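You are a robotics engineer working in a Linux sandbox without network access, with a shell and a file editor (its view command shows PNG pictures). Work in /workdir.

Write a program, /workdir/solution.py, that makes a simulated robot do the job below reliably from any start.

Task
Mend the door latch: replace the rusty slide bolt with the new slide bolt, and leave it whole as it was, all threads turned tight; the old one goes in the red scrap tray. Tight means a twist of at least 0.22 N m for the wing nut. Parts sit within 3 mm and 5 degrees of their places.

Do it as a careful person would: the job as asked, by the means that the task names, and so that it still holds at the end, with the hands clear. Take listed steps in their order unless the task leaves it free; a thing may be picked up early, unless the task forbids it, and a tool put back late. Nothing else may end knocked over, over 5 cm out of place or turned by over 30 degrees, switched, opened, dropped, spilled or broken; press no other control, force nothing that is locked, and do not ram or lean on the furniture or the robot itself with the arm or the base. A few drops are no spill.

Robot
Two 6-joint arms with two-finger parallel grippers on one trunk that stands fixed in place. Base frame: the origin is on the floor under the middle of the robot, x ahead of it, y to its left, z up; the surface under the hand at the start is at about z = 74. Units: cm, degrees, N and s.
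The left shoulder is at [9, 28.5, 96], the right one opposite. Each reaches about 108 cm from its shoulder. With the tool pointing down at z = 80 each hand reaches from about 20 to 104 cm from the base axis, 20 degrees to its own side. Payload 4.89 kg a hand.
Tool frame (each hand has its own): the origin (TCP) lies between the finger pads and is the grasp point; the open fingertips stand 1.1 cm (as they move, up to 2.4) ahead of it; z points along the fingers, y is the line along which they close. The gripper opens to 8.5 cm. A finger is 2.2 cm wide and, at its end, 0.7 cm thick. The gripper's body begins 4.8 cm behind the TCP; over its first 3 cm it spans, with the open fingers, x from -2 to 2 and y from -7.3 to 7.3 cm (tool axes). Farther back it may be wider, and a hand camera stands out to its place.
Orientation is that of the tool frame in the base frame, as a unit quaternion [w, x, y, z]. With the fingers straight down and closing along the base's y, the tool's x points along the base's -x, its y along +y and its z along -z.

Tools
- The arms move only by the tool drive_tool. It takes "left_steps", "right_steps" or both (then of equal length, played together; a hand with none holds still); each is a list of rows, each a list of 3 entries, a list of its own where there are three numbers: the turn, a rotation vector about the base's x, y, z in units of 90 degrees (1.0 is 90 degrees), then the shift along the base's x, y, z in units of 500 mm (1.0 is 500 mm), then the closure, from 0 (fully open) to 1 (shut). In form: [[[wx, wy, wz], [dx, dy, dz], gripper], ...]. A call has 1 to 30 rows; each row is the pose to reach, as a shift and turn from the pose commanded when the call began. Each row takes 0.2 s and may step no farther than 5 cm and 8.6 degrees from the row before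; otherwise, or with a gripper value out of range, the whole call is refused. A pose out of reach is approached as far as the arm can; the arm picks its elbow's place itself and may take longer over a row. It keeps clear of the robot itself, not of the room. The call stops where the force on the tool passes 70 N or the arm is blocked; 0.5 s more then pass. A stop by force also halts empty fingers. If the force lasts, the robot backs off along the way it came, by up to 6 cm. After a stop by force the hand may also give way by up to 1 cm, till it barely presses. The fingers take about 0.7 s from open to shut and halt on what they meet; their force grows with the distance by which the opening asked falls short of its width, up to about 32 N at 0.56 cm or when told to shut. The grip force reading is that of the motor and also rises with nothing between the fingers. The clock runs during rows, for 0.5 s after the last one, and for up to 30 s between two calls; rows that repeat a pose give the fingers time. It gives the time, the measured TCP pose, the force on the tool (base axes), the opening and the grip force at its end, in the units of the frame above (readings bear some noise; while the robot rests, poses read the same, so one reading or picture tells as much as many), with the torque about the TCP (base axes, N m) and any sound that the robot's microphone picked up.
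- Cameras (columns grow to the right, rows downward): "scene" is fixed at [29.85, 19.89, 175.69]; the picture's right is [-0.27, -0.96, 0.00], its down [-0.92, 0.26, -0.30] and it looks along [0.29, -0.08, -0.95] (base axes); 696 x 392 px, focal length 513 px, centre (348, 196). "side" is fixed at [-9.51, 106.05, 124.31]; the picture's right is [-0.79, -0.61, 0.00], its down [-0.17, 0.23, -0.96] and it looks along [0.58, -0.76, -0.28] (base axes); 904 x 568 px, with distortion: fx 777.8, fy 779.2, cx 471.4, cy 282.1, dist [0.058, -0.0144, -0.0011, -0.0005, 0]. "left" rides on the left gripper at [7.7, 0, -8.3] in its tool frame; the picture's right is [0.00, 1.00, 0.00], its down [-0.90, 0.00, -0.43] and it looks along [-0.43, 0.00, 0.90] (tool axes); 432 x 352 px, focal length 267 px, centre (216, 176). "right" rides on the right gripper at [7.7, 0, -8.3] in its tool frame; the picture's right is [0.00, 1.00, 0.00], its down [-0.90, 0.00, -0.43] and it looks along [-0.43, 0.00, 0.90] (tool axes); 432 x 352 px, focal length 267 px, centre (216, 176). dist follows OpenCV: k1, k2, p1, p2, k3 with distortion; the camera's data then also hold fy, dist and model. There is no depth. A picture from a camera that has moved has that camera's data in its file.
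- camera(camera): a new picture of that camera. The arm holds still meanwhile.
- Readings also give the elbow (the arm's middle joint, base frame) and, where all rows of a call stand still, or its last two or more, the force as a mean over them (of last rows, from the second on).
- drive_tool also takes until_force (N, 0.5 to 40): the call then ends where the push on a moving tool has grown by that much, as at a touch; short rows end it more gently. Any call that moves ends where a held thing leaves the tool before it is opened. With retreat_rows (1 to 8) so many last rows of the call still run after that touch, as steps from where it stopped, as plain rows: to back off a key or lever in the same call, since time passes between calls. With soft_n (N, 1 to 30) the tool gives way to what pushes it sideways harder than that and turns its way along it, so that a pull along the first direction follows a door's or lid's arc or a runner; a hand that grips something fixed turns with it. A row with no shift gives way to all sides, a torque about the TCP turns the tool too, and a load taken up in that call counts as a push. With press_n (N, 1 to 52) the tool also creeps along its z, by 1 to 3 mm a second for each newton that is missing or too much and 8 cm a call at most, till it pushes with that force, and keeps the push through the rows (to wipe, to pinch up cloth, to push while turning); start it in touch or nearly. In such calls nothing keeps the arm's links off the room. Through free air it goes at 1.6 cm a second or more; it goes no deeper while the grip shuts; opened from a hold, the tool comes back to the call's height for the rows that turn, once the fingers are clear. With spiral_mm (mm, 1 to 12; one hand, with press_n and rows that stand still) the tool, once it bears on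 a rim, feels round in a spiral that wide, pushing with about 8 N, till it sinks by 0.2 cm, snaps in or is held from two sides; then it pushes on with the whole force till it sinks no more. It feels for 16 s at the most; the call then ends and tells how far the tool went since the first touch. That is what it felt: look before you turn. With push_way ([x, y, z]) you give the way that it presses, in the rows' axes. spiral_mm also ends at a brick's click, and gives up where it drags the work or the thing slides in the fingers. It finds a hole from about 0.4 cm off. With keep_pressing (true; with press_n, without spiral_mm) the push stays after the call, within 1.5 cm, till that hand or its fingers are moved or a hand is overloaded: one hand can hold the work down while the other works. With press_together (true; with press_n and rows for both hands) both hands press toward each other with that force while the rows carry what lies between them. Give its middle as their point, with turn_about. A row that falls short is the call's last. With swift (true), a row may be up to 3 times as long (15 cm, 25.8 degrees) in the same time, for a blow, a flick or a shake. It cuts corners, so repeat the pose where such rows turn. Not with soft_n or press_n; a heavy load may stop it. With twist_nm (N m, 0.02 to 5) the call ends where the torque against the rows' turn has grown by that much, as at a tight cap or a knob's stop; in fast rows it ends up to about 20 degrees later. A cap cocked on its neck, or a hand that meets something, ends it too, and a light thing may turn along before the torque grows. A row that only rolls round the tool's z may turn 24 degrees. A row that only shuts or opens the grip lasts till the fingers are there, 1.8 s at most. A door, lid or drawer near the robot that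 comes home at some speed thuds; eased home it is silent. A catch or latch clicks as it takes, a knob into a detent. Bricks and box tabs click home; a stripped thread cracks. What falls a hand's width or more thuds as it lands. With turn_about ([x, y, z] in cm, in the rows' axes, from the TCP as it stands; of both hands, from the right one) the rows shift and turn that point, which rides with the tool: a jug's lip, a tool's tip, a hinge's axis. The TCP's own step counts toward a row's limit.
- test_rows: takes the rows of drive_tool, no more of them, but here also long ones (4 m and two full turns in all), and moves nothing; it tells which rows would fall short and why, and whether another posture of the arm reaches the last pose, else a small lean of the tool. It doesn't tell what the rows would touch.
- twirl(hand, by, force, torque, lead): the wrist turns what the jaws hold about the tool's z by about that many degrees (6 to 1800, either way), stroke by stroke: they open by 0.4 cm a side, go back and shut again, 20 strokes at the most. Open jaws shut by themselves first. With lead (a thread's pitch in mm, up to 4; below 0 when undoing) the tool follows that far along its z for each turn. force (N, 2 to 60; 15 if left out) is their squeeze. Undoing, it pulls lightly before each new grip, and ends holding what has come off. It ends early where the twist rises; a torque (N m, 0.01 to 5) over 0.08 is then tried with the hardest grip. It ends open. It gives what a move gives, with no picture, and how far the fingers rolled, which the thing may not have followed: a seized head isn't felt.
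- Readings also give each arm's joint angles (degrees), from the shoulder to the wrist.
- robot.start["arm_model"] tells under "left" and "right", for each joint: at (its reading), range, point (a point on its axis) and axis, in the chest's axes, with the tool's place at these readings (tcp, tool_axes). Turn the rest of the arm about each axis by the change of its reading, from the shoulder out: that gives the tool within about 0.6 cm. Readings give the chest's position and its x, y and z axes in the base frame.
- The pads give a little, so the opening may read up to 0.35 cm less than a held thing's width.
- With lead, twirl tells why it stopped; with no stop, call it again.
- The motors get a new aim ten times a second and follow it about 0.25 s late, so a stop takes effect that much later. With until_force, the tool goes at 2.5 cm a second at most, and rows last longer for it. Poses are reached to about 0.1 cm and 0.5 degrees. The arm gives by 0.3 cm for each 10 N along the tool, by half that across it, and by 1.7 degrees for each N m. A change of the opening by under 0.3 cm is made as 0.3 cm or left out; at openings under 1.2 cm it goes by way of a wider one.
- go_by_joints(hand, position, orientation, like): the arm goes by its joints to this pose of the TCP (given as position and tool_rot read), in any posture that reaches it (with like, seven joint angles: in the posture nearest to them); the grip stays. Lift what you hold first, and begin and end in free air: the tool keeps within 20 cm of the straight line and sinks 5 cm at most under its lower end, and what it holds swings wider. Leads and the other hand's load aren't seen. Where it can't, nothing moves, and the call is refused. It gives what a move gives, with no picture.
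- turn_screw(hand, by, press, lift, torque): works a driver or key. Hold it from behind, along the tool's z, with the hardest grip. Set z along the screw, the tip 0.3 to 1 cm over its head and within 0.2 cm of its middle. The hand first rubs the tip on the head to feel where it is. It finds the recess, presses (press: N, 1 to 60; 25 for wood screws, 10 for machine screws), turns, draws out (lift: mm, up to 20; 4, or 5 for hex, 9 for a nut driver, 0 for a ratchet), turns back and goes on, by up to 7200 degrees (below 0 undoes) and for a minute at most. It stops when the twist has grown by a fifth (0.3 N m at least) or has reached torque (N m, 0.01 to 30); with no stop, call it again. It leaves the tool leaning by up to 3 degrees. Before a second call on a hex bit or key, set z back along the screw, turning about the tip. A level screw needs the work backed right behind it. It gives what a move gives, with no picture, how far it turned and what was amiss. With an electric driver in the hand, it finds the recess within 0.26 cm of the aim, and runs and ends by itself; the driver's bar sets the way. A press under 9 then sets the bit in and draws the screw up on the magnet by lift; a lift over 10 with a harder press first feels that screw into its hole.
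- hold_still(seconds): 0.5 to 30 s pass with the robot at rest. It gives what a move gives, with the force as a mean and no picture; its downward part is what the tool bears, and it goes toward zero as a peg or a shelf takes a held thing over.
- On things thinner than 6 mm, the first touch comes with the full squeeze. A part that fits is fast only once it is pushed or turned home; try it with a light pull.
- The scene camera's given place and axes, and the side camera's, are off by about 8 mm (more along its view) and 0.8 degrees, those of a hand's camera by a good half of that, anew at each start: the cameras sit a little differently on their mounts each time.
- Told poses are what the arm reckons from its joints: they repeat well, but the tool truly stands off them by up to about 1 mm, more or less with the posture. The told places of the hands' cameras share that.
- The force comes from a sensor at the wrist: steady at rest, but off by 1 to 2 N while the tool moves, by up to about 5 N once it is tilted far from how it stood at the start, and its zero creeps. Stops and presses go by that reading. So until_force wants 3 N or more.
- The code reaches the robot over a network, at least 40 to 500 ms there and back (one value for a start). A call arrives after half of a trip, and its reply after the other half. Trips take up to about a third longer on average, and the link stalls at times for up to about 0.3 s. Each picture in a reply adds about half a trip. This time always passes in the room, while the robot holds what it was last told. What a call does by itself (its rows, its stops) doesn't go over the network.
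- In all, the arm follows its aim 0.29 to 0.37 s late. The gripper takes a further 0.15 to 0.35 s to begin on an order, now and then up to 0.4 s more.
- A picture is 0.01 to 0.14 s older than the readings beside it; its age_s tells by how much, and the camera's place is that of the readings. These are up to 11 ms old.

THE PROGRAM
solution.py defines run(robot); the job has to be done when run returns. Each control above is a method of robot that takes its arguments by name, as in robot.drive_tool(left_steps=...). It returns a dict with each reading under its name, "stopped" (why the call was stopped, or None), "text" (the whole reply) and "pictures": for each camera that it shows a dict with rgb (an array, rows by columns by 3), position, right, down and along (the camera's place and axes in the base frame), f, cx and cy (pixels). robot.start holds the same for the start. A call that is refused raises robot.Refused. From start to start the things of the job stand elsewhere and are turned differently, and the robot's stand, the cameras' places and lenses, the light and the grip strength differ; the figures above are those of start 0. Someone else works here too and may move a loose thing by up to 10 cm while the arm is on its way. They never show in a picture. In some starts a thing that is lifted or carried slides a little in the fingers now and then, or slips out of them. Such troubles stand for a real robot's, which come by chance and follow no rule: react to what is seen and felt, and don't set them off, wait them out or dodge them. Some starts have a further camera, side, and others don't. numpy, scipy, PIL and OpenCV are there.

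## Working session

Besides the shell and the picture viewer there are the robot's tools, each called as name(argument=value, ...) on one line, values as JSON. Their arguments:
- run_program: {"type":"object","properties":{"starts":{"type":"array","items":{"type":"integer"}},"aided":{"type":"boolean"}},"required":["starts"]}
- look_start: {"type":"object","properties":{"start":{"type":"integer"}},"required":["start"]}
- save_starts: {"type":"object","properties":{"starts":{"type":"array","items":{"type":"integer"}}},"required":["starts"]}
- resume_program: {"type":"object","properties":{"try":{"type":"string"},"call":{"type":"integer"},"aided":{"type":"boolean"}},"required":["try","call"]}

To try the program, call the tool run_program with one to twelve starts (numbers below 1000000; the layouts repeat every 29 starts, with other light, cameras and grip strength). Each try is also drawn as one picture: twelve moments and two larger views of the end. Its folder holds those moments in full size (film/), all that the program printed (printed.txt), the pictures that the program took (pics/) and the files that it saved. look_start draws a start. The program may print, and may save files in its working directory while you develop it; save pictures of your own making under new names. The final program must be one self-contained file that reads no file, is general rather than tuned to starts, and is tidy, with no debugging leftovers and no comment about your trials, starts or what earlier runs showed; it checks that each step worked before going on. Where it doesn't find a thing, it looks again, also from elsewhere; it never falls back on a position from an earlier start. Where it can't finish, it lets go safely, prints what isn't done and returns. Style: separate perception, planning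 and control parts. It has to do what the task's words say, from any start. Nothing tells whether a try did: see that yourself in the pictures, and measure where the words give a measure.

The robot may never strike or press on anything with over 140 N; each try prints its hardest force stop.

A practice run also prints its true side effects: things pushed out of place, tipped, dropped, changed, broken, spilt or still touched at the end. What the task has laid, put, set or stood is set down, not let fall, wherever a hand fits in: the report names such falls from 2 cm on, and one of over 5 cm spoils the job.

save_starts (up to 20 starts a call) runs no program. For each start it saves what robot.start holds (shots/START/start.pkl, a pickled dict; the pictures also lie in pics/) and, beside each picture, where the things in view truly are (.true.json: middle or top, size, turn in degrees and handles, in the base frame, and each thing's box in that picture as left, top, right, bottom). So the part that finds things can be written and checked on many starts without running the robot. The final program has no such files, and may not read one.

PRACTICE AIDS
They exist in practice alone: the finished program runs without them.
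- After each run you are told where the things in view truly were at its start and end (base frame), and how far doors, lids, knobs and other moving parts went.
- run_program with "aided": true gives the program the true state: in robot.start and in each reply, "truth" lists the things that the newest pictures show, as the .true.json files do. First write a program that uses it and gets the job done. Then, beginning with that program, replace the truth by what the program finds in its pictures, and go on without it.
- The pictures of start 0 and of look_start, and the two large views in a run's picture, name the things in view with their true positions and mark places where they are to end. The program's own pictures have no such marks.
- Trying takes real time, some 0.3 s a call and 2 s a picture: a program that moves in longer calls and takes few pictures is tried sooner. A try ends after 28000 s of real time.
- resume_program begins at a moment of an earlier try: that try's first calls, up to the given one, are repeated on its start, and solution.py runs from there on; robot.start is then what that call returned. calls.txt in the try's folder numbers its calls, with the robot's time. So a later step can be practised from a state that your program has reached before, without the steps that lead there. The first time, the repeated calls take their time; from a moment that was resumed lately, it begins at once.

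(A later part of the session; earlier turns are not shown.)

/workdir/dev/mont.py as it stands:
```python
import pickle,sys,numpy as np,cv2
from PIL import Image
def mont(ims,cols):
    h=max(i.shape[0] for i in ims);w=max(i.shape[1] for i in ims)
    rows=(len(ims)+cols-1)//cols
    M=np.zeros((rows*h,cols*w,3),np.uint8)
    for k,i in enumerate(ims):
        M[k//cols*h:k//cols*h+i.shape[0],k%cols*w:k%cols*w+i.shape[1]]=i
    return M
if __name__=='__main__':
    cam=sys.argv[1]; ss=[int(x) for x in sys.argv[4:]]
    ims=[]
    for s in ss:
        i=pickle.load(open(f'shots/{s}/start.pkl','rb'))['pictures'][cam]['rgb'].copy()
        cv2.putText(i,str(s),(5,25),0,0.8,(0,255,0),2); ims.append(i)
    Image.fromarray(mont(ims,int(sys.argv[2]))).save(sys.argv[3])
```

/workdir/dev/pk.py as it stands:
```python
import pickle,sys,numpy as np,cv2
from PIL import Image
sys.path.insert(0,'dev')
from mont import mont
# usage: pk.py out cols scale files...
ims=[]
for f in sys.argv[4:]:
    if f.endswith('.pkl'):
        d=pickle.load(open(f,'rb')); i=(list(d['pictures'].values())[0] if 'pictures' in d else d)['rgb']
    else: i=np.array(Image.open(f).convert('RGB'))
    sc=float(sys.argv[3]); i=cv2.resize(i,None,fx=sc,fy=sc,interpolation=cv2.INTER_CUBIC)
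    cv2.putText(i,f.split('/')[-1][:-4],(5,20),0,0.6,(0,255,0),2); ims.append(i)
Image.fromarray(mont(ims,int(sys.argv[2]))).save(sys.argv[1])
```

run_program(starts=[0,5,10], aided=true)

```text
start 0: the program ran to its end; ended at 943 s after 494 calls; force stops 0; side effects: none; picture: runs/012_start0/film.png
truly, at the start (base frame, cm): new slide bolt middle [57.8, 30.5, 76.0], turned -159.0 degrees; latch cover middle [69.5, 10.0, 78.7], turned -90.0 degrees; wing nut middle [65.1, 10.0, 78.8], turned -90.0 degrees; wing nut middle [73.9, 10.0, 78.8], turned -90.0 degrees; rusty slide bolt middle [69.5, 10.8, 78.6], turned -90.0 degrees; red scrap tray top [70.5, -17.5, 74.4], turned -90.0 degrees; red scrap tray middle [70.5, -17.5, 75.5], turned -90.0 degrees
truly, at the end (base frame, cm): new slide bolt middle [69.5, 10.8, 78.6], turned -90.0 degrees; latch cover middle [69.5, 10.0, 78.7], turned -90.0 degrees; wing nut middle [65.1, 10.0, 78.8], turned 52.0 degrees; wing nut middle [73.9, 10.0, 78.8], turned 57.0 degrees; rusty slide bolt middle [70.3, -17.3, 76.4], turned 0.0 degrees; red scrap tray top [70.5, -17.5, 74.4], turned -90.0 degrees
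The latch is mended.
calls 494 clock 943.0 pics 88

start 5: the program ran to its end; ended at 1031 s after 502 calls; force stops 0; side effects: none; picture: runs/012_start5/film.png
truly, at the start (base frame, cm): new slide bolt middle [57.1, -6.9, 76.0], turned -45.0 degrees; latch cover middle [74.5, -10.0, 78.7], turned -90.0 degrees; wing nut middle [70.1, -10.0, 78.8], turned -90.0 degrees; wing nut middle [78.9, -10.0, 78.8], turned -90.0 degrees; rusty slide bolt middle [74.5, -9.2, 78.6], turned -90.0 degrees; red scrap tray top [75.5, -37.5, 74.4], turned -90.0 degrees; red scrap tray middle [75.5, -37.5, 75.5], turned -90.0 degrees
truly, at the end (base frame, cm): new slide bolt middle [74.6, -9.2, 78.6], turned -90.0 degrees; latch cover middle [74.6, -9.9, 78.7], turned -90.0 degrees; wing nut middle [70.1, -10.0, 78.8], turned 42.0 degrees; wing nut middle [78.9, -10.0, 78.8], turned 180.0 degrees; rusty slide bolt middle [75.4, -37.4, 76.4], turned 0.0 degrees; red scrap tray top [75.5, -37.5, 74.4], turned -90.0 degrees
The latch is mended.
calls 502 clock 1030.8 pics 89

start 10: the program ran to its end; ended at 1215 s after 593 calls; force stops 1, the hardest at 70 N; side effects: scrap tray was pushed out of place; picture: runs/012_start10/film.png
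truly, at the start (base frame, cm): new slide bolt middle [72.9, 17.5, 76.0], turned -8.0 degrees; latch cover middle [69.5, -5.0, 78.7], turned -90.0 degrees; wing nut middle [65.1, -5.0, 78.8], turned -90.0 degrees; wing nut middle [73.9, -5.0, 78.8], turned -90.0 degrees; rusty slide bolt middle [69.5, -4.2, 78.6], turned -90.0 degrees; red scrap tray top [70.5, -32.5, 74.4], turned -90.0 degrees; red scrap tray middle [70.5, -32.5, 75.5], turned -90.0 degrees; leaflet middle [96.7, -12.9, 87.3], turned -92.0 degrees
truly, at the end (base frame, cm): new slide bolt middle [69.5, -4.3, 78.6], turned -90.0 degrees; latch cover middle [69.4, -5.0, 78.7], turned -90.0 degrees; wing nut middle [65.1, -5.0, 78.8], turned -129.0 degrees; wing nut middle [73.9, -5.0, 78.8], turned 34.0 degrees; rusty slide bolt middle [46.7, -36.7, 76.4], turned 126.0 degrees; red scrap tray top [46.6, -36.8, 74.4], turned -144.0 degrees; red scrap tray middle [46.6, -36.8, 75.5], turned -144.0 degrees
rusty bolt: stopped in row 2 (right hand): the force on the tool passed its limit at 70 N (the readings are from after the stop); the commanded pose is now the measured one
The latch is mended.
calls 593 clock 1214.8 pics 108
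```

```bash
cd /workdir; grep -n "=== cover Spot" runs/012_start10/log.txt; awk '/=== cover Spot/{f=1} f{print} /=== rusty bolt/{exit}' runs/012_start10/log.txt | cut -c1-230 | head -90
```

```text
235:[211 450] bring === cover Spot done cpu 0.5
[211 450] bring === cover Spot done cpu 0.5
[214 454]      r move<travel 11  (69.44 -4.26 88.02 y-74.8 t0.2) w8.53 F [ 0.4 -0.1  0.5] M [-0.03  0.06 -0.05]  
[215 454]    pic 038_confirm_r.pkl
[217 459]      r move<travel 11  (69.43 -4.25 88.03 y0.3 t0.2) w8.53 F [ 0.3 -0.4  0.1] M [ 0.01  0.06 -0.04]  
[218 459]    pic 039_confirm_r.pkl
[218 459] best_fit   rusty bolt n1 0.62 (69.43 -4.24 76.69 y0.1 t0.1) cpu 0.0
[218 459] best_fit   rusty bolt n8 0.62 (69.43 -4.24 76.69 y0.1 t0.1) cpu 0.1
[218 459] best_fit   rusty bolt n12 0.62 (69.43 -4.24 76.69 y0.0 t0.1) cpu 0.2
[218 459] recognise rusty bolt (69.45 -4.23 76.60 y-0.0 t0.0) cpu 3.0
[218 459] best_fit   latch n1 0.75 (69.47 -4.98 74.00 y0.2 t0.0) cpu 0.0
[218 459] locate rusty bolt (69.45 -4.23 76.60 y-0.0 t0.0) err [-0.05 -0.03  0.  ] yaw -0.0 truetilt 0.0 cpu 3.1
[221 467]      r move<travel 11  (70.43 -32.55 94.88 y-75.0 t0.1) w8.53 F [ 0.9  0.4 -0.4] M [-0.09  0.14 -0.03]  
[222 467]    pic 040_confirm_r.pkl
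[224 471]      r move<travel 11  (70.44 -32.52 94.88 y0.2 t0.2) w8.53 F [0.5 0.1 0.6] M [-0.05  0.07 -0.03]  
[225 471]    pic 041_confirm_r.pkl
[225 471] best_fit   scrap tray n1 0.63 (70.44 -32.47 74.43 y0.1 t1.2) cpu 0.0
[225 471] best_fit   scrap tray n8 0.63 (70.44 -32.47 74.43 y0.1 t1.2) cpu 0.1
[225 471] recognise scrap tray (70.44 -32.46 74.40 y0.1 t0.0) cpu 0.6
[225 471] locate scrap tray (70.44 -32.46 74.40 y0.1 t0.0) err [-0.06  0.04  0.4 ] yaw 0.1 truetilt 0.0 cpu 0.7
[228 477]      r move<travel 11  (69.36 -4.19 88.02 y74.9 t0.3) w8.53 F [0.3 0.1 0. ] M [-0.04  0.04 -0.02]  
[229 477]    pic 042_confirm_r.pkl
[231 481]      r move<travel 11  (69.47 -4.25 88.08 y0.0 t0.2) w8.53 F [ 0.6 -0.5 -0.3] M [ 0.06  0.1  -0.04]  
[232 481]    pic 043_confirm_r.pkl
[232 481] best_fit   rusty bolt n1 0.65 (69.46 -4.22 76.66 y0.2 t0.2) cpu 0.0
[232 481] best_fit   rusty bolt n8 0.65 (69.46 -4.22 76.66 y0.2 t0.2) cpu 0.1
[232 481] best_fit   rusty bolt n12 0.66 (69.46 -4.22 76.67 y0.2 t0.1) cpu 0.2
[232 481] recognise rusty bolt (69.47 -4.20 76.60 y0.2 t0.0) cpu 3.0
[232 481] best_fit   latch n1 0.75 (69.46 -4.97 74.00 y0.2 t0.0) cpu 0.0
[232 481] locate rusty bolt (69.47 -4.20 76.60 y0.2 t0.0) err [-0.03  0.    0.  ] yaw 0.2 truetilt 0.0 cpu 3.1
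[234 481] plan Scrap rusty bolt -> ('(0.00 1.25 4.10 y-90.0 t0.0)', '(0.00 0.00 0.40 y90.0 t0.0)') cpu 0.0
[235 490]      r move<travel 14  (69.49 -2.91 84.70 y-89.8 t0.2) w2.48 F [ 0.1 -0.1  0.3] M [-0.01  0.04 -0.01]  
[236 490]    pic 044_pick_r.pkl
[236 490] best_fit   rusty bolt n1 0.54 (69.50 -4.24 76.60 y0.1 t0.0) cpu 0.0
[237 492]      r move<pick 2  (69.50 -3.00 83.73 y-89.8 t0.2) w2.48 F [ 0.2  0.4 -0.2] M [-0.07  0.03 -0.02]  
[238 495]      r feel<pick 8 {'until_force': 5} (69.50 -3.02 80.71 y-89.8 t0.2) w2.48 F [ 0.7 -0.2  0.2] M [-0.01  0.12 -0.01]  
[239 497]      r set_opening<pick 3  (69.49 -3.02 80.70 y-89.8 t0.2) w0.41 F [ 0.3 -0.2  0.4] M [ 0.    0.08 -0.02]  
[240 497]    pic 045_pick_r.pkl
[240 497] best_fit   rusty bolt n1 0.61 (69.49 -4.29 76.60 y0.2 t0.0) cpu 0.0
[240 497] pick rusty bolt held (1.27 -0.02 -4.10 y90.0 t0.2) err [-0.01 -0.09 -0.  ] yaw 0.2 truetilt 0.0 cpu 0.1
[241 501]      r feel<carry 7 {'until_force': 14} (69.52 -2.99 83.99 y-89.8 t0.0) w0.41 F [ 0.8  0.  -3.4] M [-0.02  0.11 -0.02]  
[242 507]      r move<carry 25  (69.18 -32.48 81.30 y-0.2 t0.1) w0.41 F [-0.1  0.  -3.8] M [ 0.01 -0.04 -0.03]  
[243 507]    pic 046_put_r.pkl
[243 507] best_fit   rusty bolt n9 0.30 (70.43 -32.45 75.82 y89.9 t0.0) cpu 0.0
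[243 507] best_fit   rusty bolt n1 0.26 (70.65 -32.55 76.42 y89.1 t5.4) cpu 0.0
[243 507] best_fit   rusty bolt n45 0.38 (70.20 -32.43 75.38 y90.0 t3.4) cpu 0.2
[243 507] pose_in_hand rusty bolt 0.30 (70.43 -32.45 75.82 y89.9 t0.0) expected (70.45 -32.49 77.20 y89.8 t0.0) err [ 0.93 -0.05  0.32] yaw -0.1 truetilt 1.0 cpu 0.2
[244 509]      r move<put 2  (69.19 -32.49 81.27 y0.3 t0.2) w0.41 F [ 0.3  0.  -3.8] M [-0.01  0.   -0.02]  
[245 512]      r feel<put 16 {'until_force': 3} (69.20 -32.37 80.25 y0.3 t0.3) w0.41 F [ 0.8 -0.2 -2.7] M [0.08 0.   0.05] stopped in row 8 (right hand): the force on the tool changed 
[246 513]      r move<put 2  (69.18 -32.43 81.14 y0.3 t0.2) w0.41 F [ 0.5  0.  -4. ] M [-0.03  0.04 -0.01]  
[247 513]    pic 047_put_r.pkl
[247 513] best_fit   rusty bolt n9 0.31 (70.46 -32.45 75.57 y90.4 t0.1) cpu 0.0
[247 513] best_fit   rusty bolt n1 0.28 (70.69 -32.44 76.36 y90.4 t7.0) cpu 0.0
[247 513] best_fit   rusty bolt n45 0.38 (70.04 -32.41 75.04 y91.0 t5.4) cpu 0.2
[247 513] pose_in_hand rusty bolt 0.31 (70.46 -32.45 75.57 y90.4 t0.1) expected (70.46 -32.43 77.04 y90.3 t0.1) err [ 0.96 -0.05  0.27] yaw 0.4 truetilt 0.0 cpu 0.2
[248 516]      r move<put 2  (69.18 -32.42 81.13 y0.3 t0.2) w0.41 F [ 0.3  0.2 -3.9] M [-0.05  0.01 -0.02]  
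[249 518]      r feel<put 16 {'until_force': 3} (69.19 -32.42 80.23 y0.3 t0.2) w0.41 F [ 1.2 -0.3 -2.7] M [0.   0.06 0.  ] stopped in row 7 (right hand): the force on the tool changed 
[250 520]      r move<put 2  (69.19 -32.45 81.13 y0.3 t0.2) w0.41 F [ 0.7  0.3 -4.1] M [-0.06  0.07 -0.03]  
[250 520] put rusty bolt False (70.47 -32.45 77.03 y90.3 t0.1) cpu 0.7
[251 520] plan Spot rusty bolt -> ('(0.00 1.25 4.10 y-90.0 t0.0)', '(-29.00 -26.00 0.00 y0.0 t0.0)') cpu 0.1
[252 522]      r feel<carry 1 {'until_force': 14} (69.19 -32.45 81.29 y0.3 t0.2) w0.41 F [ 1.   0.2 -4.1] M [-0.04  0.11 -0.06]  
[253 528]      r move<carry 23  (41.11 -29.76 80.64 y-89.6 t1.2) w0.41 F [11.5 -0.5 29.6] M [0.03 0.1  0.31]  
[254 529]      r move<carry 2  (40.56 -29.81 79.68 y-89.8 t0.4) w0.41 F [-0.2 -1.  -0.7] M [-0.05  0.1   0.  ] stopped in row 2 (right hand): the force on the tool passed  stops so far: 1, the hardest at 70 N
[254 529] put raised Setback('stopped in row 2 (right hand): the force on the tool passed its limit at 70 N (the readings are from after the stop); the commanded pose is now the measured one')
[255 531]      r feel<let_go 30 {'until_force': 3} (40.62 -29.80 79.71 y-89.8 t0.5) w0.41 F [ 0.5 -0.1 -3. ] M [-0.07  0.05 -0.03] stopped in row 2 (right hand): the force on the tool changed stops so far: 1, the hardest at 70 N
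[256 533]      r set_opening<let_go 3  (40.63 -29.81 79.73 y-89.7 t0.5) w2.51 F [0.8 0.  0.2] M [-0.02  0.12 -0.03]  stops so far: 1, the hardest at 70 N
[257 535]      r let_go<bring 3  (40.56 -29.84 83.72 y-89.7 t0.5) w2.48 F [ 0.4  0.  -0.2] M [-0.03  0.06 -0.03]  stops so far: 1, the hardest at 70 N
[260 537]      r move<travel 3  (40.58 -29.81 88.06 y-89.7 t0.5) w2.48 F [-0.2  0.2 -0.3] M [-0.05 -0.04 -0.03]  stops so far: 1, the hardest at 70 N
[261 540]      r move<travel 9  (70.34 -32.46 94.88 y-75.0 t0.1) w8.53 F [0.1 0.5 0.7] M [-0.12  0.03 -0.03]  stops so far: 1, the hardest at 70 N
[262 540]    pic 048_confirm_r.pkl
[264 545]      r move<travel 11  (70.46 -32.45 94.90 y0.0 t0.2) w8.53 F [ 0.1 -0.3 -0.3] M [ 0.03  0.04 -0.03]  stops so far: 1, the hardest at 70 N
[265 545]    pic 049_confirm_r.pkl
[265 545] best_fit   scrap tray n1 0.04 (69.92 -32.22 75.08 y2.1 t6.9) cpu 0.0
[265 545] best_fit   scrap tray n8 0.19 (82.78 -24.62 77.78 y176.2 t1.7) cpu 0.1
[265 545] recognise scrap tray None cpu 0.5
[267 549]      r move<travel 7  (70.43 -32.45 98.06 y-45.0 t0.1) w8.53 F [-0.1  0.4 -0.1] M [-0.07 -0.01 -0.02]  stops so far: 1, the hardest at 70 N
[268 549]    pic 050_locate_r.pkl
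[270 554]      r move<travel 13  (70.43 -32.44 97.98 y45.2 t0.3) w8.53 F [ 0.4 -0.1 -0.5] M [-0.02  0.07 -0.04]  stops so far: 1, the hardest at 70 N
[271 554]    pic 051_locate_r.pkl
[271 554] best_fit   scrap tray n0 0.00 None cpu 0.0
[271 554] best_fit   scrap tray n8 0.16 (82.81 -26.79 79.03 y178.1 t9.1) cpu 0.1
[271 554] recognise scrap tray None cpu 0.6
[273 559]      r move<travel 13  (71.40 -33.03 98.03 y-44.9 t0.1) w8.53 F [0.5 0.4 0.2] M [-0.08  0.1  -0.04]  stops so far: 1, the hardest at 70 N
[274 559]    pic 052_locate_r.pkl
[276 564]      r move<travel 13  (71.43 -32.99 98.03 y45.0 t0.2) w8.53 F [ 1.1 -0.1  0.1] M [-0.01  0.17 -0.02]  stops so far: 1, the hardest at 70 N
[277 564]    pic 053_locate_r.pkl
[277 564] best_fit   scrap tray n0 0.00 None cpu 0.0
[277 564] best_fit   scrap tray n8 0.18 (74.93 -21.42 78.41 y89.4 t4.9) cpu 0.1
[277 564] recognise scrap tray None cpu 0.5
[279 570]      r move<travel 13  (57.47 -32.94 97.99 y-45.0 t0.3) w8.53 F [0.5 0.2 0.2] M [-0.04  0.05 -0.01]  stops so far: 1, the hardest at 70 N
[280 570]    pic 054_locate_r.pkl
```

View /workdir/runs/012_start10/film.png

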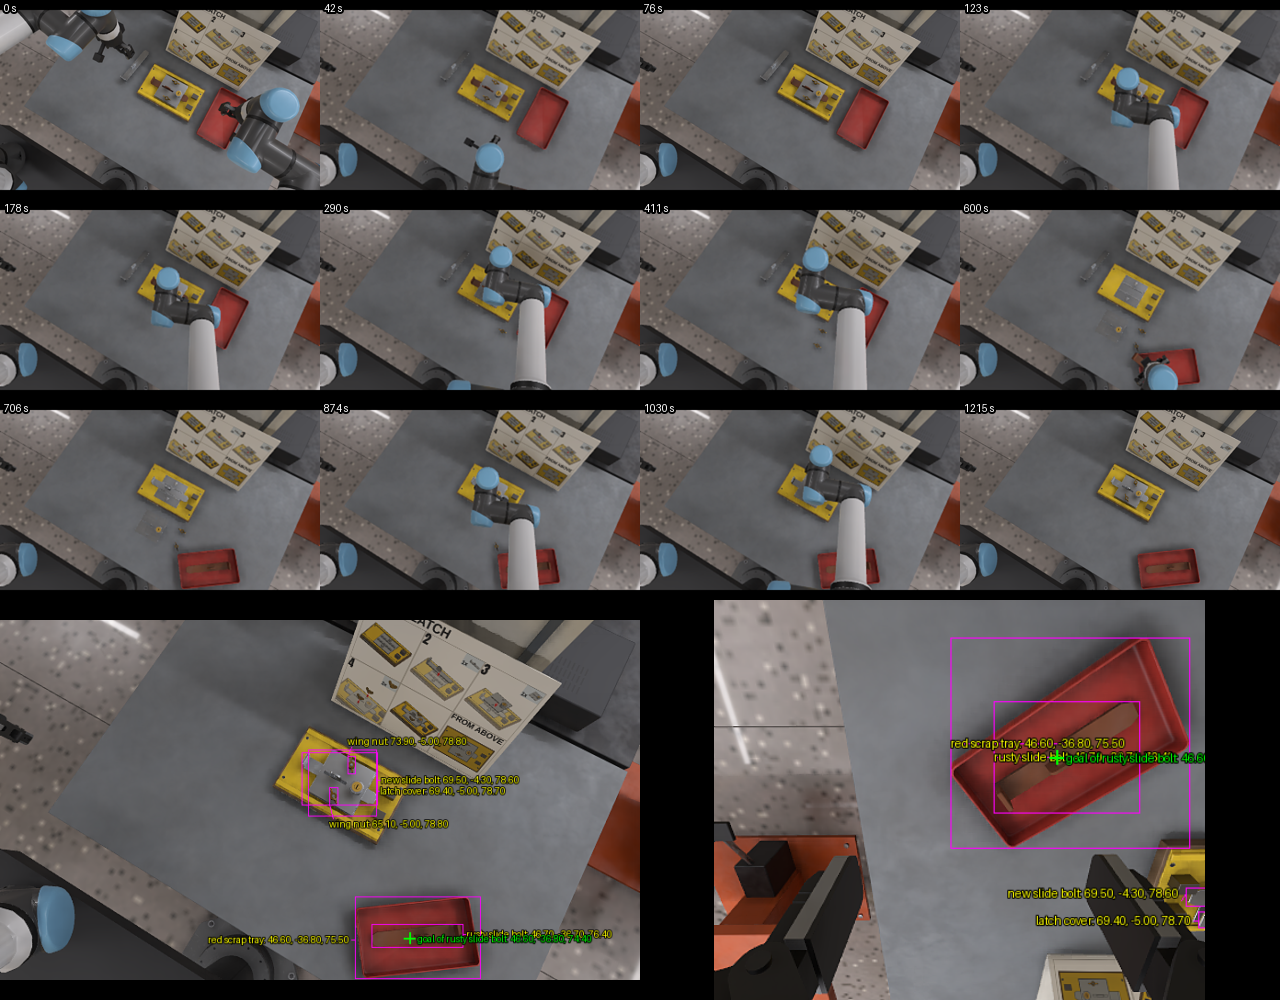

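```bash
cd /workdir; python3 dev/pk.py v/a.png 3 1.3 runs/012_start10/04[567]_*.pkl; grep -h "pose_in_hand" runs/012_start*/log.txt | cut -c1-200
```

```text
[98 200] pose_in_hand wing nut 0.71 (55.51 -3.90 75.44 y-4.2 t0.2) expected (55.47 -3.90 75.22 y0.0 t0.2) err [0.02 0.   0.2 ] yaw -0.2 truetilt 0.0 cpu 0.0
[156 342] pose_in_hand wing nut 0.71 (48.52 -4.87 75.47 y-4.2 t0.3) expected (48.48 -4.88 75.27 y-0.2 t0.3) err [ 0.02 -0.07  0.23] yaw -0.2 truetilt 0.0 cpu 0.0
[186 383] pose_in_hand cover 0.77 (50.57 10.11 75.30 y0.0 t0.1) expected (50.52 10.06 75.31 y-0.1 t0.1) err [-0.03  0.11  0.06] yaw 0.0 truetilt 0.0 cpu 0.1
[231 451] pose_in_hand rusty bolt 0.55 (70.44 -17.33 76.78 y89.6 t0.3) expected (70.36 -17.40 76.73 y89.7 t0.3) err [ 0.04 -0.02  0.08] yaw -0.4 truetilt 0.0 cpu 0.0
[269 505] pose_in_hand new bolt 0.75 (69.51 10.83 80.04 y-0.1 t0.1) expected (69.42 10.83 79.91 y-0.1 t0.1) err [0.01 0.03 0.14] yaw -0.1 truetilt 0.0 cpu 0.0
[299 544] pose_in_hand cover 0.62 (69.40 10.08 81.91 y0.2 t0.1) expected (69.40 10.10 81.86 y0.2 t0.1) err [ 0.    0.09 -0.03] yaw 0.2 truetilt 0.0 cpu 0.0
[336 596] pose_in_hand wing nut 0.74 (65.04 10.10 80.35 y-0.2 t0.3) expected (65.08 10.09 80.33 y-0.0 t0.3) err [0.04 0.11 0.01] yaw -1.2 truetilt 0.0 cpu 0.0
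[418 773] pose_in_hand wing nut 0.75 (73.87 10.11 80.24 y-0.3 t0.0) expected (73.86 10.10 80.32 y-0.4 t0.0) err [ 0.07  0.11 -0.1 ] yaw -0.3 truetilt 0.0 cpu 0.0
[112 231] pose_in_hand wing nut 0.79 (55.47 -19.07 75.28 y2.2 t0.1) expected (55.49 -19.07 75.27 y0.3 t0.1) err [-0.03 -0.07 -0.06] yaw -0.8 truetilt 0.0 cpu 0.0
[169 383] pose_in_hand wing nut 0.81 (48.43 -20.04 75.33 y0.8 t0.1) expected (48.49 -20.04 75.27 y0.1 t0.1) err [-0.06 -0.04 -0.01] yaw -0.2 truetilt 0.0 cpu 0.0
[199 430] pose_in_hand cover 0.83 (50.43 -5.06 75.27 y0.2 t0.2) expected (50.43 -5.05 75.30 y0.1 t0.2) err [-0.06  0.04  0.03] yaw 0.2 truetilt 0.0 cpu 0.0
[243 507] pose_in_hand rusty bolt 0.30 (70.43 -32.45 75.82 y89.9 t0.0) expected (70.45 -32.49 77.20 y89.8 t0.0) err [ 0.93 -0.05  0.32] yaw -0.1 truetilt 1.0 cpu 0.2
[247 513] pose_in_hand rusty bolt 0.31 (70.46 -32.45 75.57 y90.4 t0.1) expected (70.46 -32.43 77.04 y90.3 t0.1) err [ 0.96 -0.05  0.27] yaw 0.4 truetilt 0.0 cpu 0.2
[315 627] pose_in_hand rusty bolt 0.68 (46.52 -36.83 75.49 y-144.0 t0.2) expected (46.61 -36.77 76.09 y-144.2 t0.2) err [ 0.03 -0.03  0.09] yaw 0.0 truetilt 1.0 cpu 0.0
[353 689] pose_in_hand new bolt 0.69 (69.39 -4.35 80.01 y0.4 t0.2) expected (69.42 -4.24 79.90 y0.4 t0.2) err [-0.01  0.06  0.11] yaw 0.4 truetilt 0.0 cpu 0.0
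[384 744] pose_in_hand cover 0.69 (69.45 -4.95 81.87 y0.4 t0.2) expected (69.45 -4.97 81.84 y0.5 t0.2) err [-0.05  0.04  0.03] yaw 0.4 truetilt 0.0 cpu 0.0
[421 807] pose_in_hand wing nut 0.74 (65.02 -4.98 80.32 y0.0 t0.3) expected (64.99 -4.98 80.35 y0.1 t0.3) err [-0.08  0.02 -0.02] yaw 0.0 truetilt 0.0 cpu 0.0
[511 1014] pose_in_hand wing nut 0.75 (73.83 -5.01 80.33 y0.1 t0.4) expected (73.88 -5.01 80.30 y0.1 t0.4) err [ 0.02 -0.11 -0.01] yaw -0.9 truetilt 0.0 cpu 0.0
[100 216] pose_in_hand wing nut 0.79 (60.39 -23.92 75.22 y1.7 t0.1) expected (60.43 -23.92 75.25 y-0.2 t0.1) err [-0.01  0.08 -0.02] yaw 0.7 truetilt 0.0 cpu 0.0
[157 362] pose_in_hand wing nut 0.78 (53.40 -24.89 75.25 y-1.5 t0.1) expected (53.45 -24.89 75.26 y-0.2 t0.1) err [-0.11  0.01 -0.09] yaw -0.5 truetilt 0.0 cpu 0.0
[187 405] pose_in_hand cover 0.75 (47.40 -13.88 76.28 y-0.2 t0.1) expected (47.39 -13.91 76.33 y-0.2 t0.1) err [-0.1   0.12 -0.06] yaw -0.2 truetilt 0.0 cpu 0.0
[231 476] pose_in_hand rusty bolt 0.47 (75.35 -37.19 76.97 y90.1 t0.8) expected (75.37 -37.26 76.99 y89.7 t0.8) err [-0.07  0.13 -0.03] yaw 0.1 truetilt 1.0 cpu 0.3
[268 533] pose_in_hand new bolt 0.64 (74.40 -9.19 79.95 y0.2 t0.1) expected (74.47 -9.14 79.90 y0.2 t0.1) err [-0.1   0.11  0.05] yaw 0.2 truetilt 0.0 cpu 0.0
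[298 583] pose_in_hand cover 0.50 (74.41 -9.88 81.31 y-0.0 t0.1) expected (74.43 -9.91 81.99 y-0.4 t0.1) err [-0.09  0.13  0.07] yaw 1.0 truetilt 1.0 cpu 0.0
[302 591] pose_in_hand cover 0.60 (74.43 -9.95 78.21 y-0.5 t0.1) expected (74.44 -9.92 78.82 y-0.0 t0.1) err [-0.07  0.05 -0.03] yaw 0.5 truetilt 0.0 cpu 0.0
[340 651] pose_in_hand wing nut 0.75 (69.95 -9.97 80.16 y-0.0 t0.4) expected (70.06 -9.97 80.32 y0.2 t0.4) err [-0.05 -0.06 -0.18] yaw -0.0 truetilt 0.0 cpu 0.0
[422 843] pose_in_hand wing nut 0.74 (78.83 -9.98 80.30 y0.3 t0.2) expected (78.74 -9.98 80.34 y0.1 t0.2) err [-0.07  0.02 -0.04] yaw -0.7 truetilt 0.0 cpu 0.0
```

View /workdir/v/a.png

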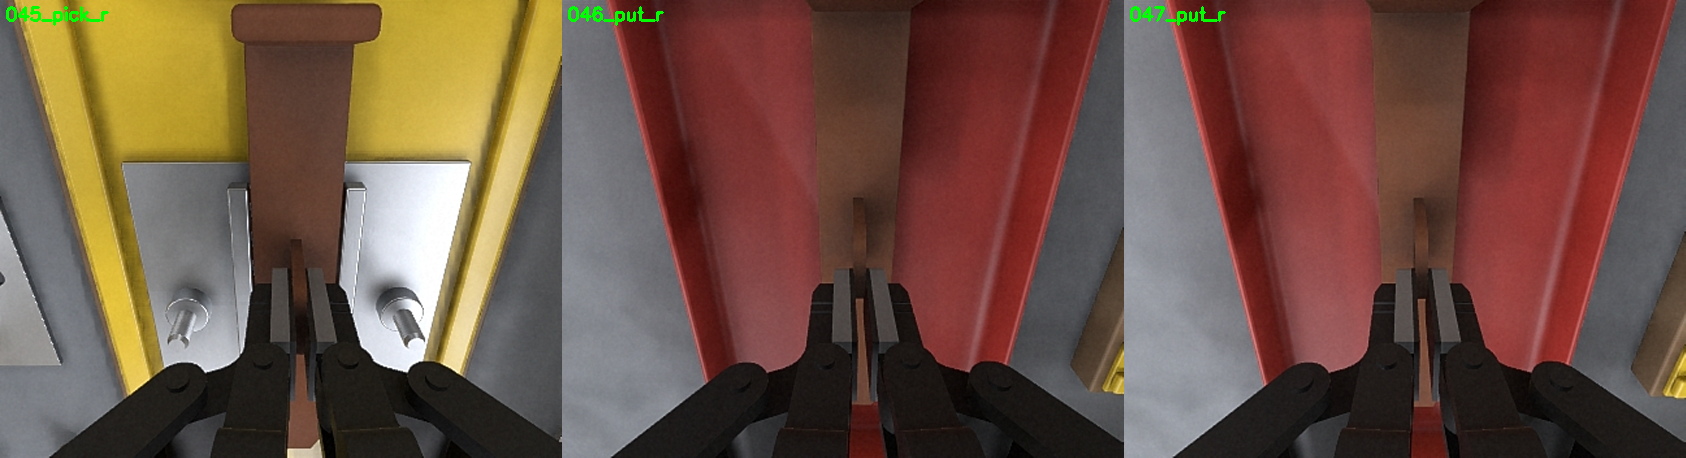

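```bash
cd /workdir; ls runs/010_start10 | grep -v pkl; ls runs/012_start10 | grep -v pkl; tail -5 runs/010_start10/calls.txt | cut -c1-300; grep -il "drop\|thud\|fell" runs/010_start*/printed.txt; grep -ih "thud\|leaves\|left the" runs/010_start*/printed.txt | cut -c1-400; grep -h "^\[.*\(raised\|REFUSED\)" runs/012_start*/log.txt | cut -c1-200
```

```text
calls.txt
film
film.png
pics
printed.txt
solution.py
calls.txt
film
film.png
log.txt
pics
printed.txt
solution.py
242 680.4 s drive_tool
243 680.8 s camera
244 682.5 s drive_tool
245 686.2 s drive_tool
246 686.7 s camera
do8 t 460.9 p [65.05  9.92 82.  ] e [ 0.   -0.01  0.  ] rot [38.54  0.07  0.15] F [0.9, 0.6, 0.5] M [-0.13, 0.11, 0.01] w 0.0 gf 26.1 stopped in row 15 (left hand): the held thing left the tool; the comma 
do5 t 550.1 p [73.88  9.95 81.95] e [ 0.01 -0.02  0.  ] rot [38.43  0.11  0.04] F [0.1, -0.1, 1.9] M [-0.03, 0.09, 0.01] w 0.0 gf 26.0 stopped in row 15 (left hand): the held thing left the tool; the comma 
do3 t 440.4 p [75.06 10.03 81.84] e [-0.02  0.07  0.  ] rot [32.99 -0.03  0.11] F [1.2, 0.9, 1.8] M [-0.12, 0.06, 0.04] w 0.0 gf 24.4 stopped in row 15 (left hand): the held thing left the tool; the comma 
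do6 t 536.8 p [83.94 10.01 81.79] e [ 0.04 -0.08  0.  ] rot [38.9   0.08 -0.22] F [1.1, 0.4, 1.0] M [-0.12, 0.01, 0.04] w 0.0 gf 22.0 stopped in row 15 (left hand): the held thing left the tool; the comma 
do1 t 474.8 p [75.07 -0.01 82.06] e [-0.03 -0.06  0.  ] rot [-45.9   -0.26  -0.02] F [-0.3, -0.4, 0.8] M [0.05, -0.03, 0.0] w 0.0 gf 16.8 stopped in row 19 (left hand): the held thing left the tool; the comma 
do0 t 501.9 p [78.99  5.06 81.81] e [0.05 0.01 0.  ] rot [55.54 -0.09 -0.57] F [-0.6, 0.8, 0.8] M [-0.1, -0.04, 0.0] w 0.0 gf 23.2 stopped in row 14 (left hand): the held thing left the tool; the comma 
do1 t 422.9 p [60.06 10.   81.43] e [-0.03  0.03  0.  ] rot [43.79  0.17  0.19] F [0.9, -0.2, 0.8] M [0.08, 0.08, -0.02] w 0.0 gf 24.3 stopped in row 15 (left hand): the held thing left the tool; the comma 
do2 t 467.6 p [65.11 10.06 81.84] e [0.06 0.01 0.  ] rot [32.99 -0.01 -0.36] F [-0.7, 0.0, 1.6] M [-0.09, -0.07, 0.01] w 0.0 gf 21.7 stopped in row 15 (left hand): the held thing left the tool; the comma 
tight t 544.5 p [74.38 10.03 82.29] e [0. 0. 0.] rot [-115.99   -0.21    0.55] F [-0.2, 0.8, -0.9] M [-0.11, -0.03, 0.01] w 0.0 gf 23.9 stopped in row 5 (left hand): the held thing left the tool; the comman 
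do2 t 416.2 p [ 70.04 -10.02  82.03] e [-0.01 -0.02  0.  ] rot [38.54 -0.08  0.22] F [-1.1, -0.6, 1.0] M [0.03, -0.05, 0.01] w 0.0 gf 19.6 stopped in row 15 (right hand): the held thing left the tool; the comm 
do1 t 448.3 p [70.13 -9.94 81.9 ] e [0.04 0.01 0.  ] rot [33.24 -0.08 -0.14] F [0.0, 0.0, 1.3] M [-0.1, -0.07, 0.01] w 0.0 gf 15.6 stopped in row 15 (right hand): the held thing left the tool; the comm 
do13 t 594.3 p [ 78.95 -10.    81.46] e [ 0.01 -0.03  0.  ] rot [90.16 -0.08 -0.08] F [-1.3, 0.3, 2.9] M [-0.06, -0.07, 0.0] w 0.0 gf 14.6 stopped in row 12 (right hand): the held thing left the tool; the comm 
[254 529] put raised Setback('stopped in row 2 (right hand): the force on the tool passed its limit at 70 N (the readings are from after the stop); the commanded pose is now the measured one')
```

```bash
cd /workdir; cut -c1-200 runs/012_start0/log.txt | sed -n 1,135p | grep -v "pic \|best_fit"
```

```text
[1 2]      l move<travel 7  (42.00 49.94 104.97 y0.0 t0.1) w8.52 F [ 0.9 -0.3  0.5] M [ 0.03  0.13 -0.02]  
[2 6]      r move<travel 12  (42.00 -50.03 105.04 y0.0 t0.0) w8.52 F [ 0.5  0.1 -0.5] M [-0.02  0.08 -0.01]  
[3 6] hints latch ['(68.09 9.20 74.00 y0.1 t0.0)', '(68.09 9.19 74.00 y-179.9 t0.0)', '(67.47 8.65 74.00 y-12.8 t0.0)'] cpu 0.8
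[4 6] hints scrap tray ['(69.12 -18.40 74.00 y-0.2 t0.0)', '(69.15 -18.43 74.00 y179.5 t0.0)', '(69.06 -18.38 74.00 y8.2 t0.0)'] cpu 0.6
[6 11]      l move<travel 13  (64.08 9.14 105.05 y0.0 t0.2) w8.52 F [0.8 0.2 0.7] M [-0.04  0.13 -0.03]  
[9 14]      l move<travel 4  (69.44 9.93 96.03 y0.0 t0.0) w8.52 F [0.  0.  0.1] M [-0.02  0.   -0.01]  
[12 16]      l move<travel 4  (67.41 3.91 87.96 y0.0 t0.1) w8.52 F [0.3 0.1 0.5] M [-0.02  0.04  0.  ]  
[15 18]      l move<travel 4  (67.46 15.87 88.02 y0.0 t0.0) w8.52 F [0.9 0.1 0.2] M [-0.01  0.13 -0.03]  
[18 22]      l move<travel 13  (69.49 9.81 88.01 y90.0 t0.2) w8.52 F [0.2 0.5 0.5] M [-0.08  0.03 -0.02]  
[21 29]      l move<travel 24  (69.48 9.84 87.98 y-89.9 t0.3) w8.52 F [-0.1  0.6  0.1] M [-0.11 -0.01 -0.01]  
[23 33]      l move<travel 14  (42.00 49.99 105.01 y-0.2 t0.4) w8.52 F [ 0.6 -0.2  0.5] M [ 0.03  0.09 -0.01]  
[25 37]      r move<travel 18  (69.46 10.10 95.95 y0.0 t0.1) w8.52 F [-0.2  0.1 -0.1] M [-0.05 -0.03 -0.01]  
[28 40]      r move<travel 4  (67.50 4.09 88.06 y0.0 t0.0) w8.52 F [ 0.1  0.4 -0.5] M [-0.06  0.   -0.01]  
[31 42]      r move<travel 4  (67.51 16.10 87.99 y0.0 t0.1) w8.52 F [ 0.4  0.1 -0.4] M [-0.03  0.06  0.  ]  
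[34 46]      r move<travel 13  (69.49 10.08 88.03 y90.0 t0.3) w8.52 F [ 0.   0.1 -0.5] M [-0.02  0.02  0.  ]  
[37 52]      r move<travel 24  (69.51 10.08 88.04 y-89.8 t0.2) w8.52 F [ 0.3 -0.1 -0.4] M [-0.02  0.04  0.  ]  
[38 52] measure_latch True {'left': '(69.49 10.09 74.00 y-0.1 t0.0)', 'right': '(69.55 9.98 74.00 y-0.1 t0.0)'} cpu 1.5
[39 58]      r move<travel 19  (41.95 -49.99 104.95 y0.0 t0.3) w8.52 F [ 0.2  0.2 -0.3] M [-0.05  0.05  0.  ]  
[40 58] hints new bolt ['(56.43 29.62 74.00 y-69.6 t0.0)', '(56.54 29.66 74.00 y110.5 t0.0)', '(83.12 12.08 74.00 y-3.9 t0.0)'] cpu 0.5
[42 62]      r move<travel 12  (69.13 -18.36 94.83 y74.8 t0.1) w8.52 F [ 0.5  0.2 -0.4] M [-0.06  0.07  0.  ]  
[45 65]      r move<travel 11  (69.12 -18.40 94.82 y-0.2 t0.1) w8.52 F [ 0.2 -0.3 -0.7] M [0.01 0.   0.  ]  
[46 65] recognise scrap tray (70.51 -17.67 74.40 y-0.2 t0.0) cpu 0.6
[46 65] locate scrap tray (70.51 -17.67 74.40 y-0.2 t0.0) err [ 0.01 -0.17  0.4 ] yaw -0.2 truetilt 0.0 cpu 0.7
[49 70]      r move<travel 14  (56.47 29.57 88.07 y5.5 t0.2) w8.52 F [ 0.3  0.1 -0.5] M [-0.04  0.02 -0.02]  
[52 74]      r move<travel 11  (56.46 29.56 88.08 y-69.5 t0.2) w8.52 F [ 0.1  0.2 -0.5] M [-0.04  0.01  0.  ]  
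[53 74] recognise new bolt (57.88 30.47 74.00 y-69.5 t0.0) cpu 0.5
[53 74] locate new bolt (57.88 30.47 74.00 y-69.5 t0.0) err [ 0.08 -0.03  0.  ] yaw -0.5 truetilt 0.0 cpu 0.6
[54 80]      r move<travel 22  (41.97 -49.95 104.94 y-0.2 t0.1) w8.52 F [ 0.   0.4 -0.8] M [-0.07  0.   -0.03]  
[57 84]      l move<travel 14  (65.13 9.96 88.00 y74.9 t0.2) w8.52 F [0.1 0.3 0.3] M [-0.06  0.01 -0.01]  
[60 88]      l move<travel 11  (65.15 9.98 88.03 y0.1 t0.1) w8.52 F [0.  0.  0.6] M [-0.01  0.01 -0.02]  
[61 88] recognise wing nut (65.08 10.07 77.72 y-180.0 t0.0) cpu 1.3
[61 88] locate wing nut (65.08 10.07 77.72 y-180.0 t0.0) err [-0.02  0.07 -0.02] yaw 0.0 truetilt 0.0 cpu 1.4
[63 88] plan Spot wing nut -> ('(0.00 0.00 2.72 y90.0 t0.0)', '(-14.00 -14.00 0.00 y0.0 t0.0)') cpu 0.1
[64 94]      l move<travel 14  (65.07 10.08 84.47 y-90.1 t0.2) w3.25 F [0.2 0.  0.8] M [-0.02  0.04  0.  ]  
[66 95]      l move<pick 2  (65.08 10.08 83.48 y-89.5 t0.2) w3.25 F [0.2 0.2 0.9] M [-0.05  0.04 -0.03]  
[67 98]      l feel<pick 8 {'until_force': 5} (65.14 10.03 80.40 y-89.5 t0.2) w3.25 F [ 0.2 -0.3  0.8] M [ 0.04  0.02 -0.01]  
[68 100]      l set_opening<pick 3  (65.09 10.03 80.40 y-89.5 t0.3) w1.68 F [-2.4  0.2  0.3] M [-0.01  0.03 -0.01]  
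[69 102]      l turn<undo 8  (65.06 9.97 80.48 y89.9 t0.4) w1.68 F [-0.4 -3.2  0.7] M [ 0.01  0.05 -0.05]  
[70 107]      l grip_again<undo 12  (65.07 10.06 80.48 y-90.0 t0.3) w1.68 F [-1.8  0.3  0.3] M [ 0.01  0.07 -0.02]  
[71 109]      l turn<undo 8  (65.06 9.98 80.54 y90.0 t0.3) w1.68 F [-1.4 -2.3  2.1] M [-0.01  0.1  -0.02]  
[72 114]      l grip_again<undo 12  (65.07 10.04 80.50 y-90.0 t0.2) w1.68 F [-2.2 -0.5  1.5] M [ 0.07  0.07 -0.01]  
[73 117]      l turn<undo 8  (65.06 9.97 80.56 y90.0 t0.4) w1.68 F [-0.3 -2.7  0.4] M [-0.07  0.07 -0.03]  
[74 121]      l grip_again<undo 12  (65.06 10.08 80.60 y-90.1 t0.1) w1.68 F [-0.9  0.2  0.6] M [-0.05  0.11 -0.04]  
[75 124]      l turn<undo 8  (65.07 9.97 80.67 y89.8 t0.4) w1.68 F [-1.7 -5.1  2.4] M [-0.04  0.1  -0.03]  
[76 129]      l grip_again<undo 12  (65.07 10.09 80.68 y-90.0 t0.2) w1.68 F [-2.   0.3  0.7] M [-0.01  0.13 -0.02]  
[77 131]      l turn<undo 8  (65.07 9.94 80.74 y89.7 t0.3) w1.68 F [-1.7 -5.   2. ] M [-0.17  0.08 -0.04]  
[78 136]      l grip_again<undo 12  (65.09 10.09 80.74 y-90.1 t0.2) w1.68 F [-1.3  0.6  0.2] M [-0.08  0.11  0.  ]  
[79 139]      l turn<undo 8  (65.06 9.96 80.79 y90.2 t0.5) w1.68 F [-1.6 -5.   2.5] M [-0.15 -0.01 -0.04]  
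[80 144]      l grip_again<undo 12  (65.07 10.09 80.79 y-90.2 t0.2) w1.68 F [-2.4  0.2  0.8] M [0.01 0.04 0.01]  
[81 146]      l turn<undo 8  (65.07 9.96 80.82 y90.2 t0.2) w1.68 F [-1.  -4.8  2.1] M [-0.15  0.12 -0.05]  
[82 152]      l grip_again<undo 12  (65.05 10.09 80.87 y-90.1 t0.2) w1.68 F [-1.8  0.4  0.7] M [-0.06  0.09 -0.01]  
[83 154]      l turn<undo 8  (65.09 9.94 80.92 y89.9 t0.2) w1.68 F [-2.2 -4.7  2.2] M [-0.13  0.14 -0.05]  
[84 159]      l grip_again<undo 12  (65.07 10.09 80.91 y-90.1 t0.3) w1.68 F [-2.6  0.4  0.4] M [-0.02  0.08  0.01]  
[85 162]      l turn<undo 8  (65.08 9.94 80.97 y89.9 t0.4) w1.68 F [-0.9 -4.8  2.6] M [-0.14  0.07 -0.03]  
[86 167]      l grip_again<undo 12  (65.07 10.11 80.99 y-90.2 t0.1) w1.68 F [-1.1 -0.2  0.5] M [ 0.05  0.13 -0.02]  
[87 170]      l turn<undo 8  (65.06 9.92 81.05 y89.7 t0.3) w1.68 F [-1.6 -5.1  1.4] M [-0.13  0.15 -0.04]  
[88 175]      l grip_again<undo 12  (65.07 10.08 81.01 y-90.2 t0.2) w1.68 F [-1.7 -0.4  0.7] M [-0.02  0.15 -0.04]  
[89 177]      l turn<undo 8  (65.07 9.96 81.06 y89.8 t0.4) w1.68 F [-1.7 -5.3  1.8] M [-0.18  0.14 -0.04]  
[90 183]      l grip_again<undo 12  (65.09 10.08 81.08 y-90.0 t0.3) w1.68 F [-1.8  0.3  0.5] M [-0.03  0.14  0.  ]  
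[91 185]      l turn<undo 8  (65.08 9.94 81.17 y90.1 t0.3) w1.68 F [-1.4 -5.1  2.1] M [-0.18  0.09 -0.05]  
[92 190]      l grip_again<undo 12  (65.07 10.11 81.16 y-90.1 t0.4) w1.68 F [-2.4 -0.2  0.6] M [-0.01  0.03  0.01]  
[93 193]      l turn<undo 8  (65.05 9.98 81.19 y90.3 t0.3) w1.68 F [-0.4 -2.9  0.2] M [-0.06  0.07  0.01]  
[94 194]      l feel<on_thread 4 {'until_force': 4} (65.08 10.02 81.48 y90.2 t0.3) w1.68 F [-0.6 -2.5 -0.8] M [-0.06  0.07  0.  ]  
[95 195]      l on_thread<undo 1  (65.09 9.99 81.20 y90.2 t0.3) w1.68 F [-1.2 -3.3  0.8] M [-0.11  0.09  0.  ]  
[95 195] on_thread False h4.53 cpu 0.0
[95 195] undo None h4.53 cpu 0.2
[95 195] pick wing nut held (0.00 0.00 -2.72 y-90.0 t0.0) err [-0.01 -0.02 -0.06] yaw 4.2 truetilt 1.0 cpu 0.2
[96 197]      l feel<carry 4 {'until_force': 14} (65.12 10.16 83.02 y90.0 t0.2) w1.68 F [0.3 0.4 0.1] M [-0.07  0.04  0.  ]  
[97 200]      l move<carry 13  (55.48 -3.90 77.94 y90.0 t0.2) w1.68 F [0.2 0.2 0.1] M [-0.04  0.03 -0.01]  
[98 200] pose_in_hand wing nut 0.71 (55.51 -3.90 75.44 y-4.2 t0.2) expected (55.47 -3.90 75.22 y0.0 t0.2) err [0.02 0.   0.2 ] yaw -0.2 truetilt 0.0 cpu 0.0
[99 202]      l move<put 2  (55.48 -3.90 77.94 y94.1 t0.2) w1.68 F [0.4 0.  0.1] M [-0.03  0.07  0.  ]  
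[100 205]      l feel<put 12 {'until_force': 3} (55.45 -3.91 76.72 y94.1 t0.2) w1.68 F [ 0.3 -0.2  0.8] M [ 0.01  0.04 -0.01] stopped in row 9 (left hand): the force on the tool changed  
[100 205] put wing nut True (55.48 -3.90 74.22 y-0.1 t0.2) cpu 0.1
[101 206]      l set_opening<let_go 3  (55.45 -3.91 76.73 y94.1 t0.2) w3.20 F [ 0.5 -0.6  0.7] M [ 0.06  0.04 -0.01]  
[102 208]      l let_go<bring 3  (55.48 -3.92 80.70 y94.1 t0.2) w3.20 F [0.6 0.  0.5] M [-0.02  0.07  0.01]  
[105 210]      l move<travel 3  (55.45 -3.93 87.99 y94.1 t0.2) w3.20 F [ 0.5  0.1 -0.1] M [-0.02  0.05  0.  ]  
[106 212]      l move<travel 4  (55.45 -3.94 87.97 y75.0 t0.1) w8.52 F [ 0.3 -0.3  0. ] M [0.01 0.04 0.01]  
[109 216]      l move<travel 11  (55.49 -3.89 88.01 y-0.1 t0.2) w8.52 F [0.5 0.  0.7] M [-0.03  0.07  0.  ]  
[110 216] recognise wing nut (55.49 -3.79 74.00 y-0.5 t0.0) cpu 0.0
[110 216] locate wing nut (55.49 -3.79 74.00 y-0.5 t0.0) err [-0.01  0.11 -0.04] yaw -0.5 truetilt 0.0 cpu 0.1
[110 216] bring === wing nut Spot done cpu 1.9
[113 219]      l move<travel 11  (73.96 10.02 87.96 y75.0 t0.3) w8.52 F [0.8 0.3 0.8] M [-0.08  0.1   0.01]  
[116 223]      l move<travel 11  (73.94 10.00 88.00 y0.0 t0.3) w8.52 F [0.2 0.3 0.4] M [-0.07  0.03 -0.01]  
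[117 223] recognise wing nut (73.89 10.08 77.72 y-0.3 t0.0) cpu 1.1
[117 223] locate wing nut (73.89 10.08 77.72 y-0.3 t0.0) err [-0.01  0.08 -0.02] yaw -0.3 truetilt 0.0 cpu 1.2
[119 223] plan Spot wing nut -> ('(0.00 0.00 2.72 y90.0 t0.0)', '(-21.00 -15.00 0.00 y0.0 t0.0)') cpu 0.1
[120 229]      l move<travel 14  (73.93 10.06 84.45 y89.5 t0.1) w3.16 F [0.  0.1 0.8] M [-0.04 -0.01  0.  ]  
[122 230]      l move<pick 2  (73.92 10.07 83.41 y89.4 t0.1) w3.16 F [0.2 0.2 0.4] M [-0.07  0.02  0.01]  
[123 233]      l feel<pick 8 {'until_force': 5} (73.95 10.05 80.45 y89.4 t0.1) w3.16 F [0.6 0.1 0.6] M [-0.04  0.1   0.02]  
[124 235]      l set_opening<pick 3  (73.86 10.05 80.44 y89.4 t0.2) w1.68 F [-2.5  0.4  0.8] M [-0.04  0.09  0.01]  
```

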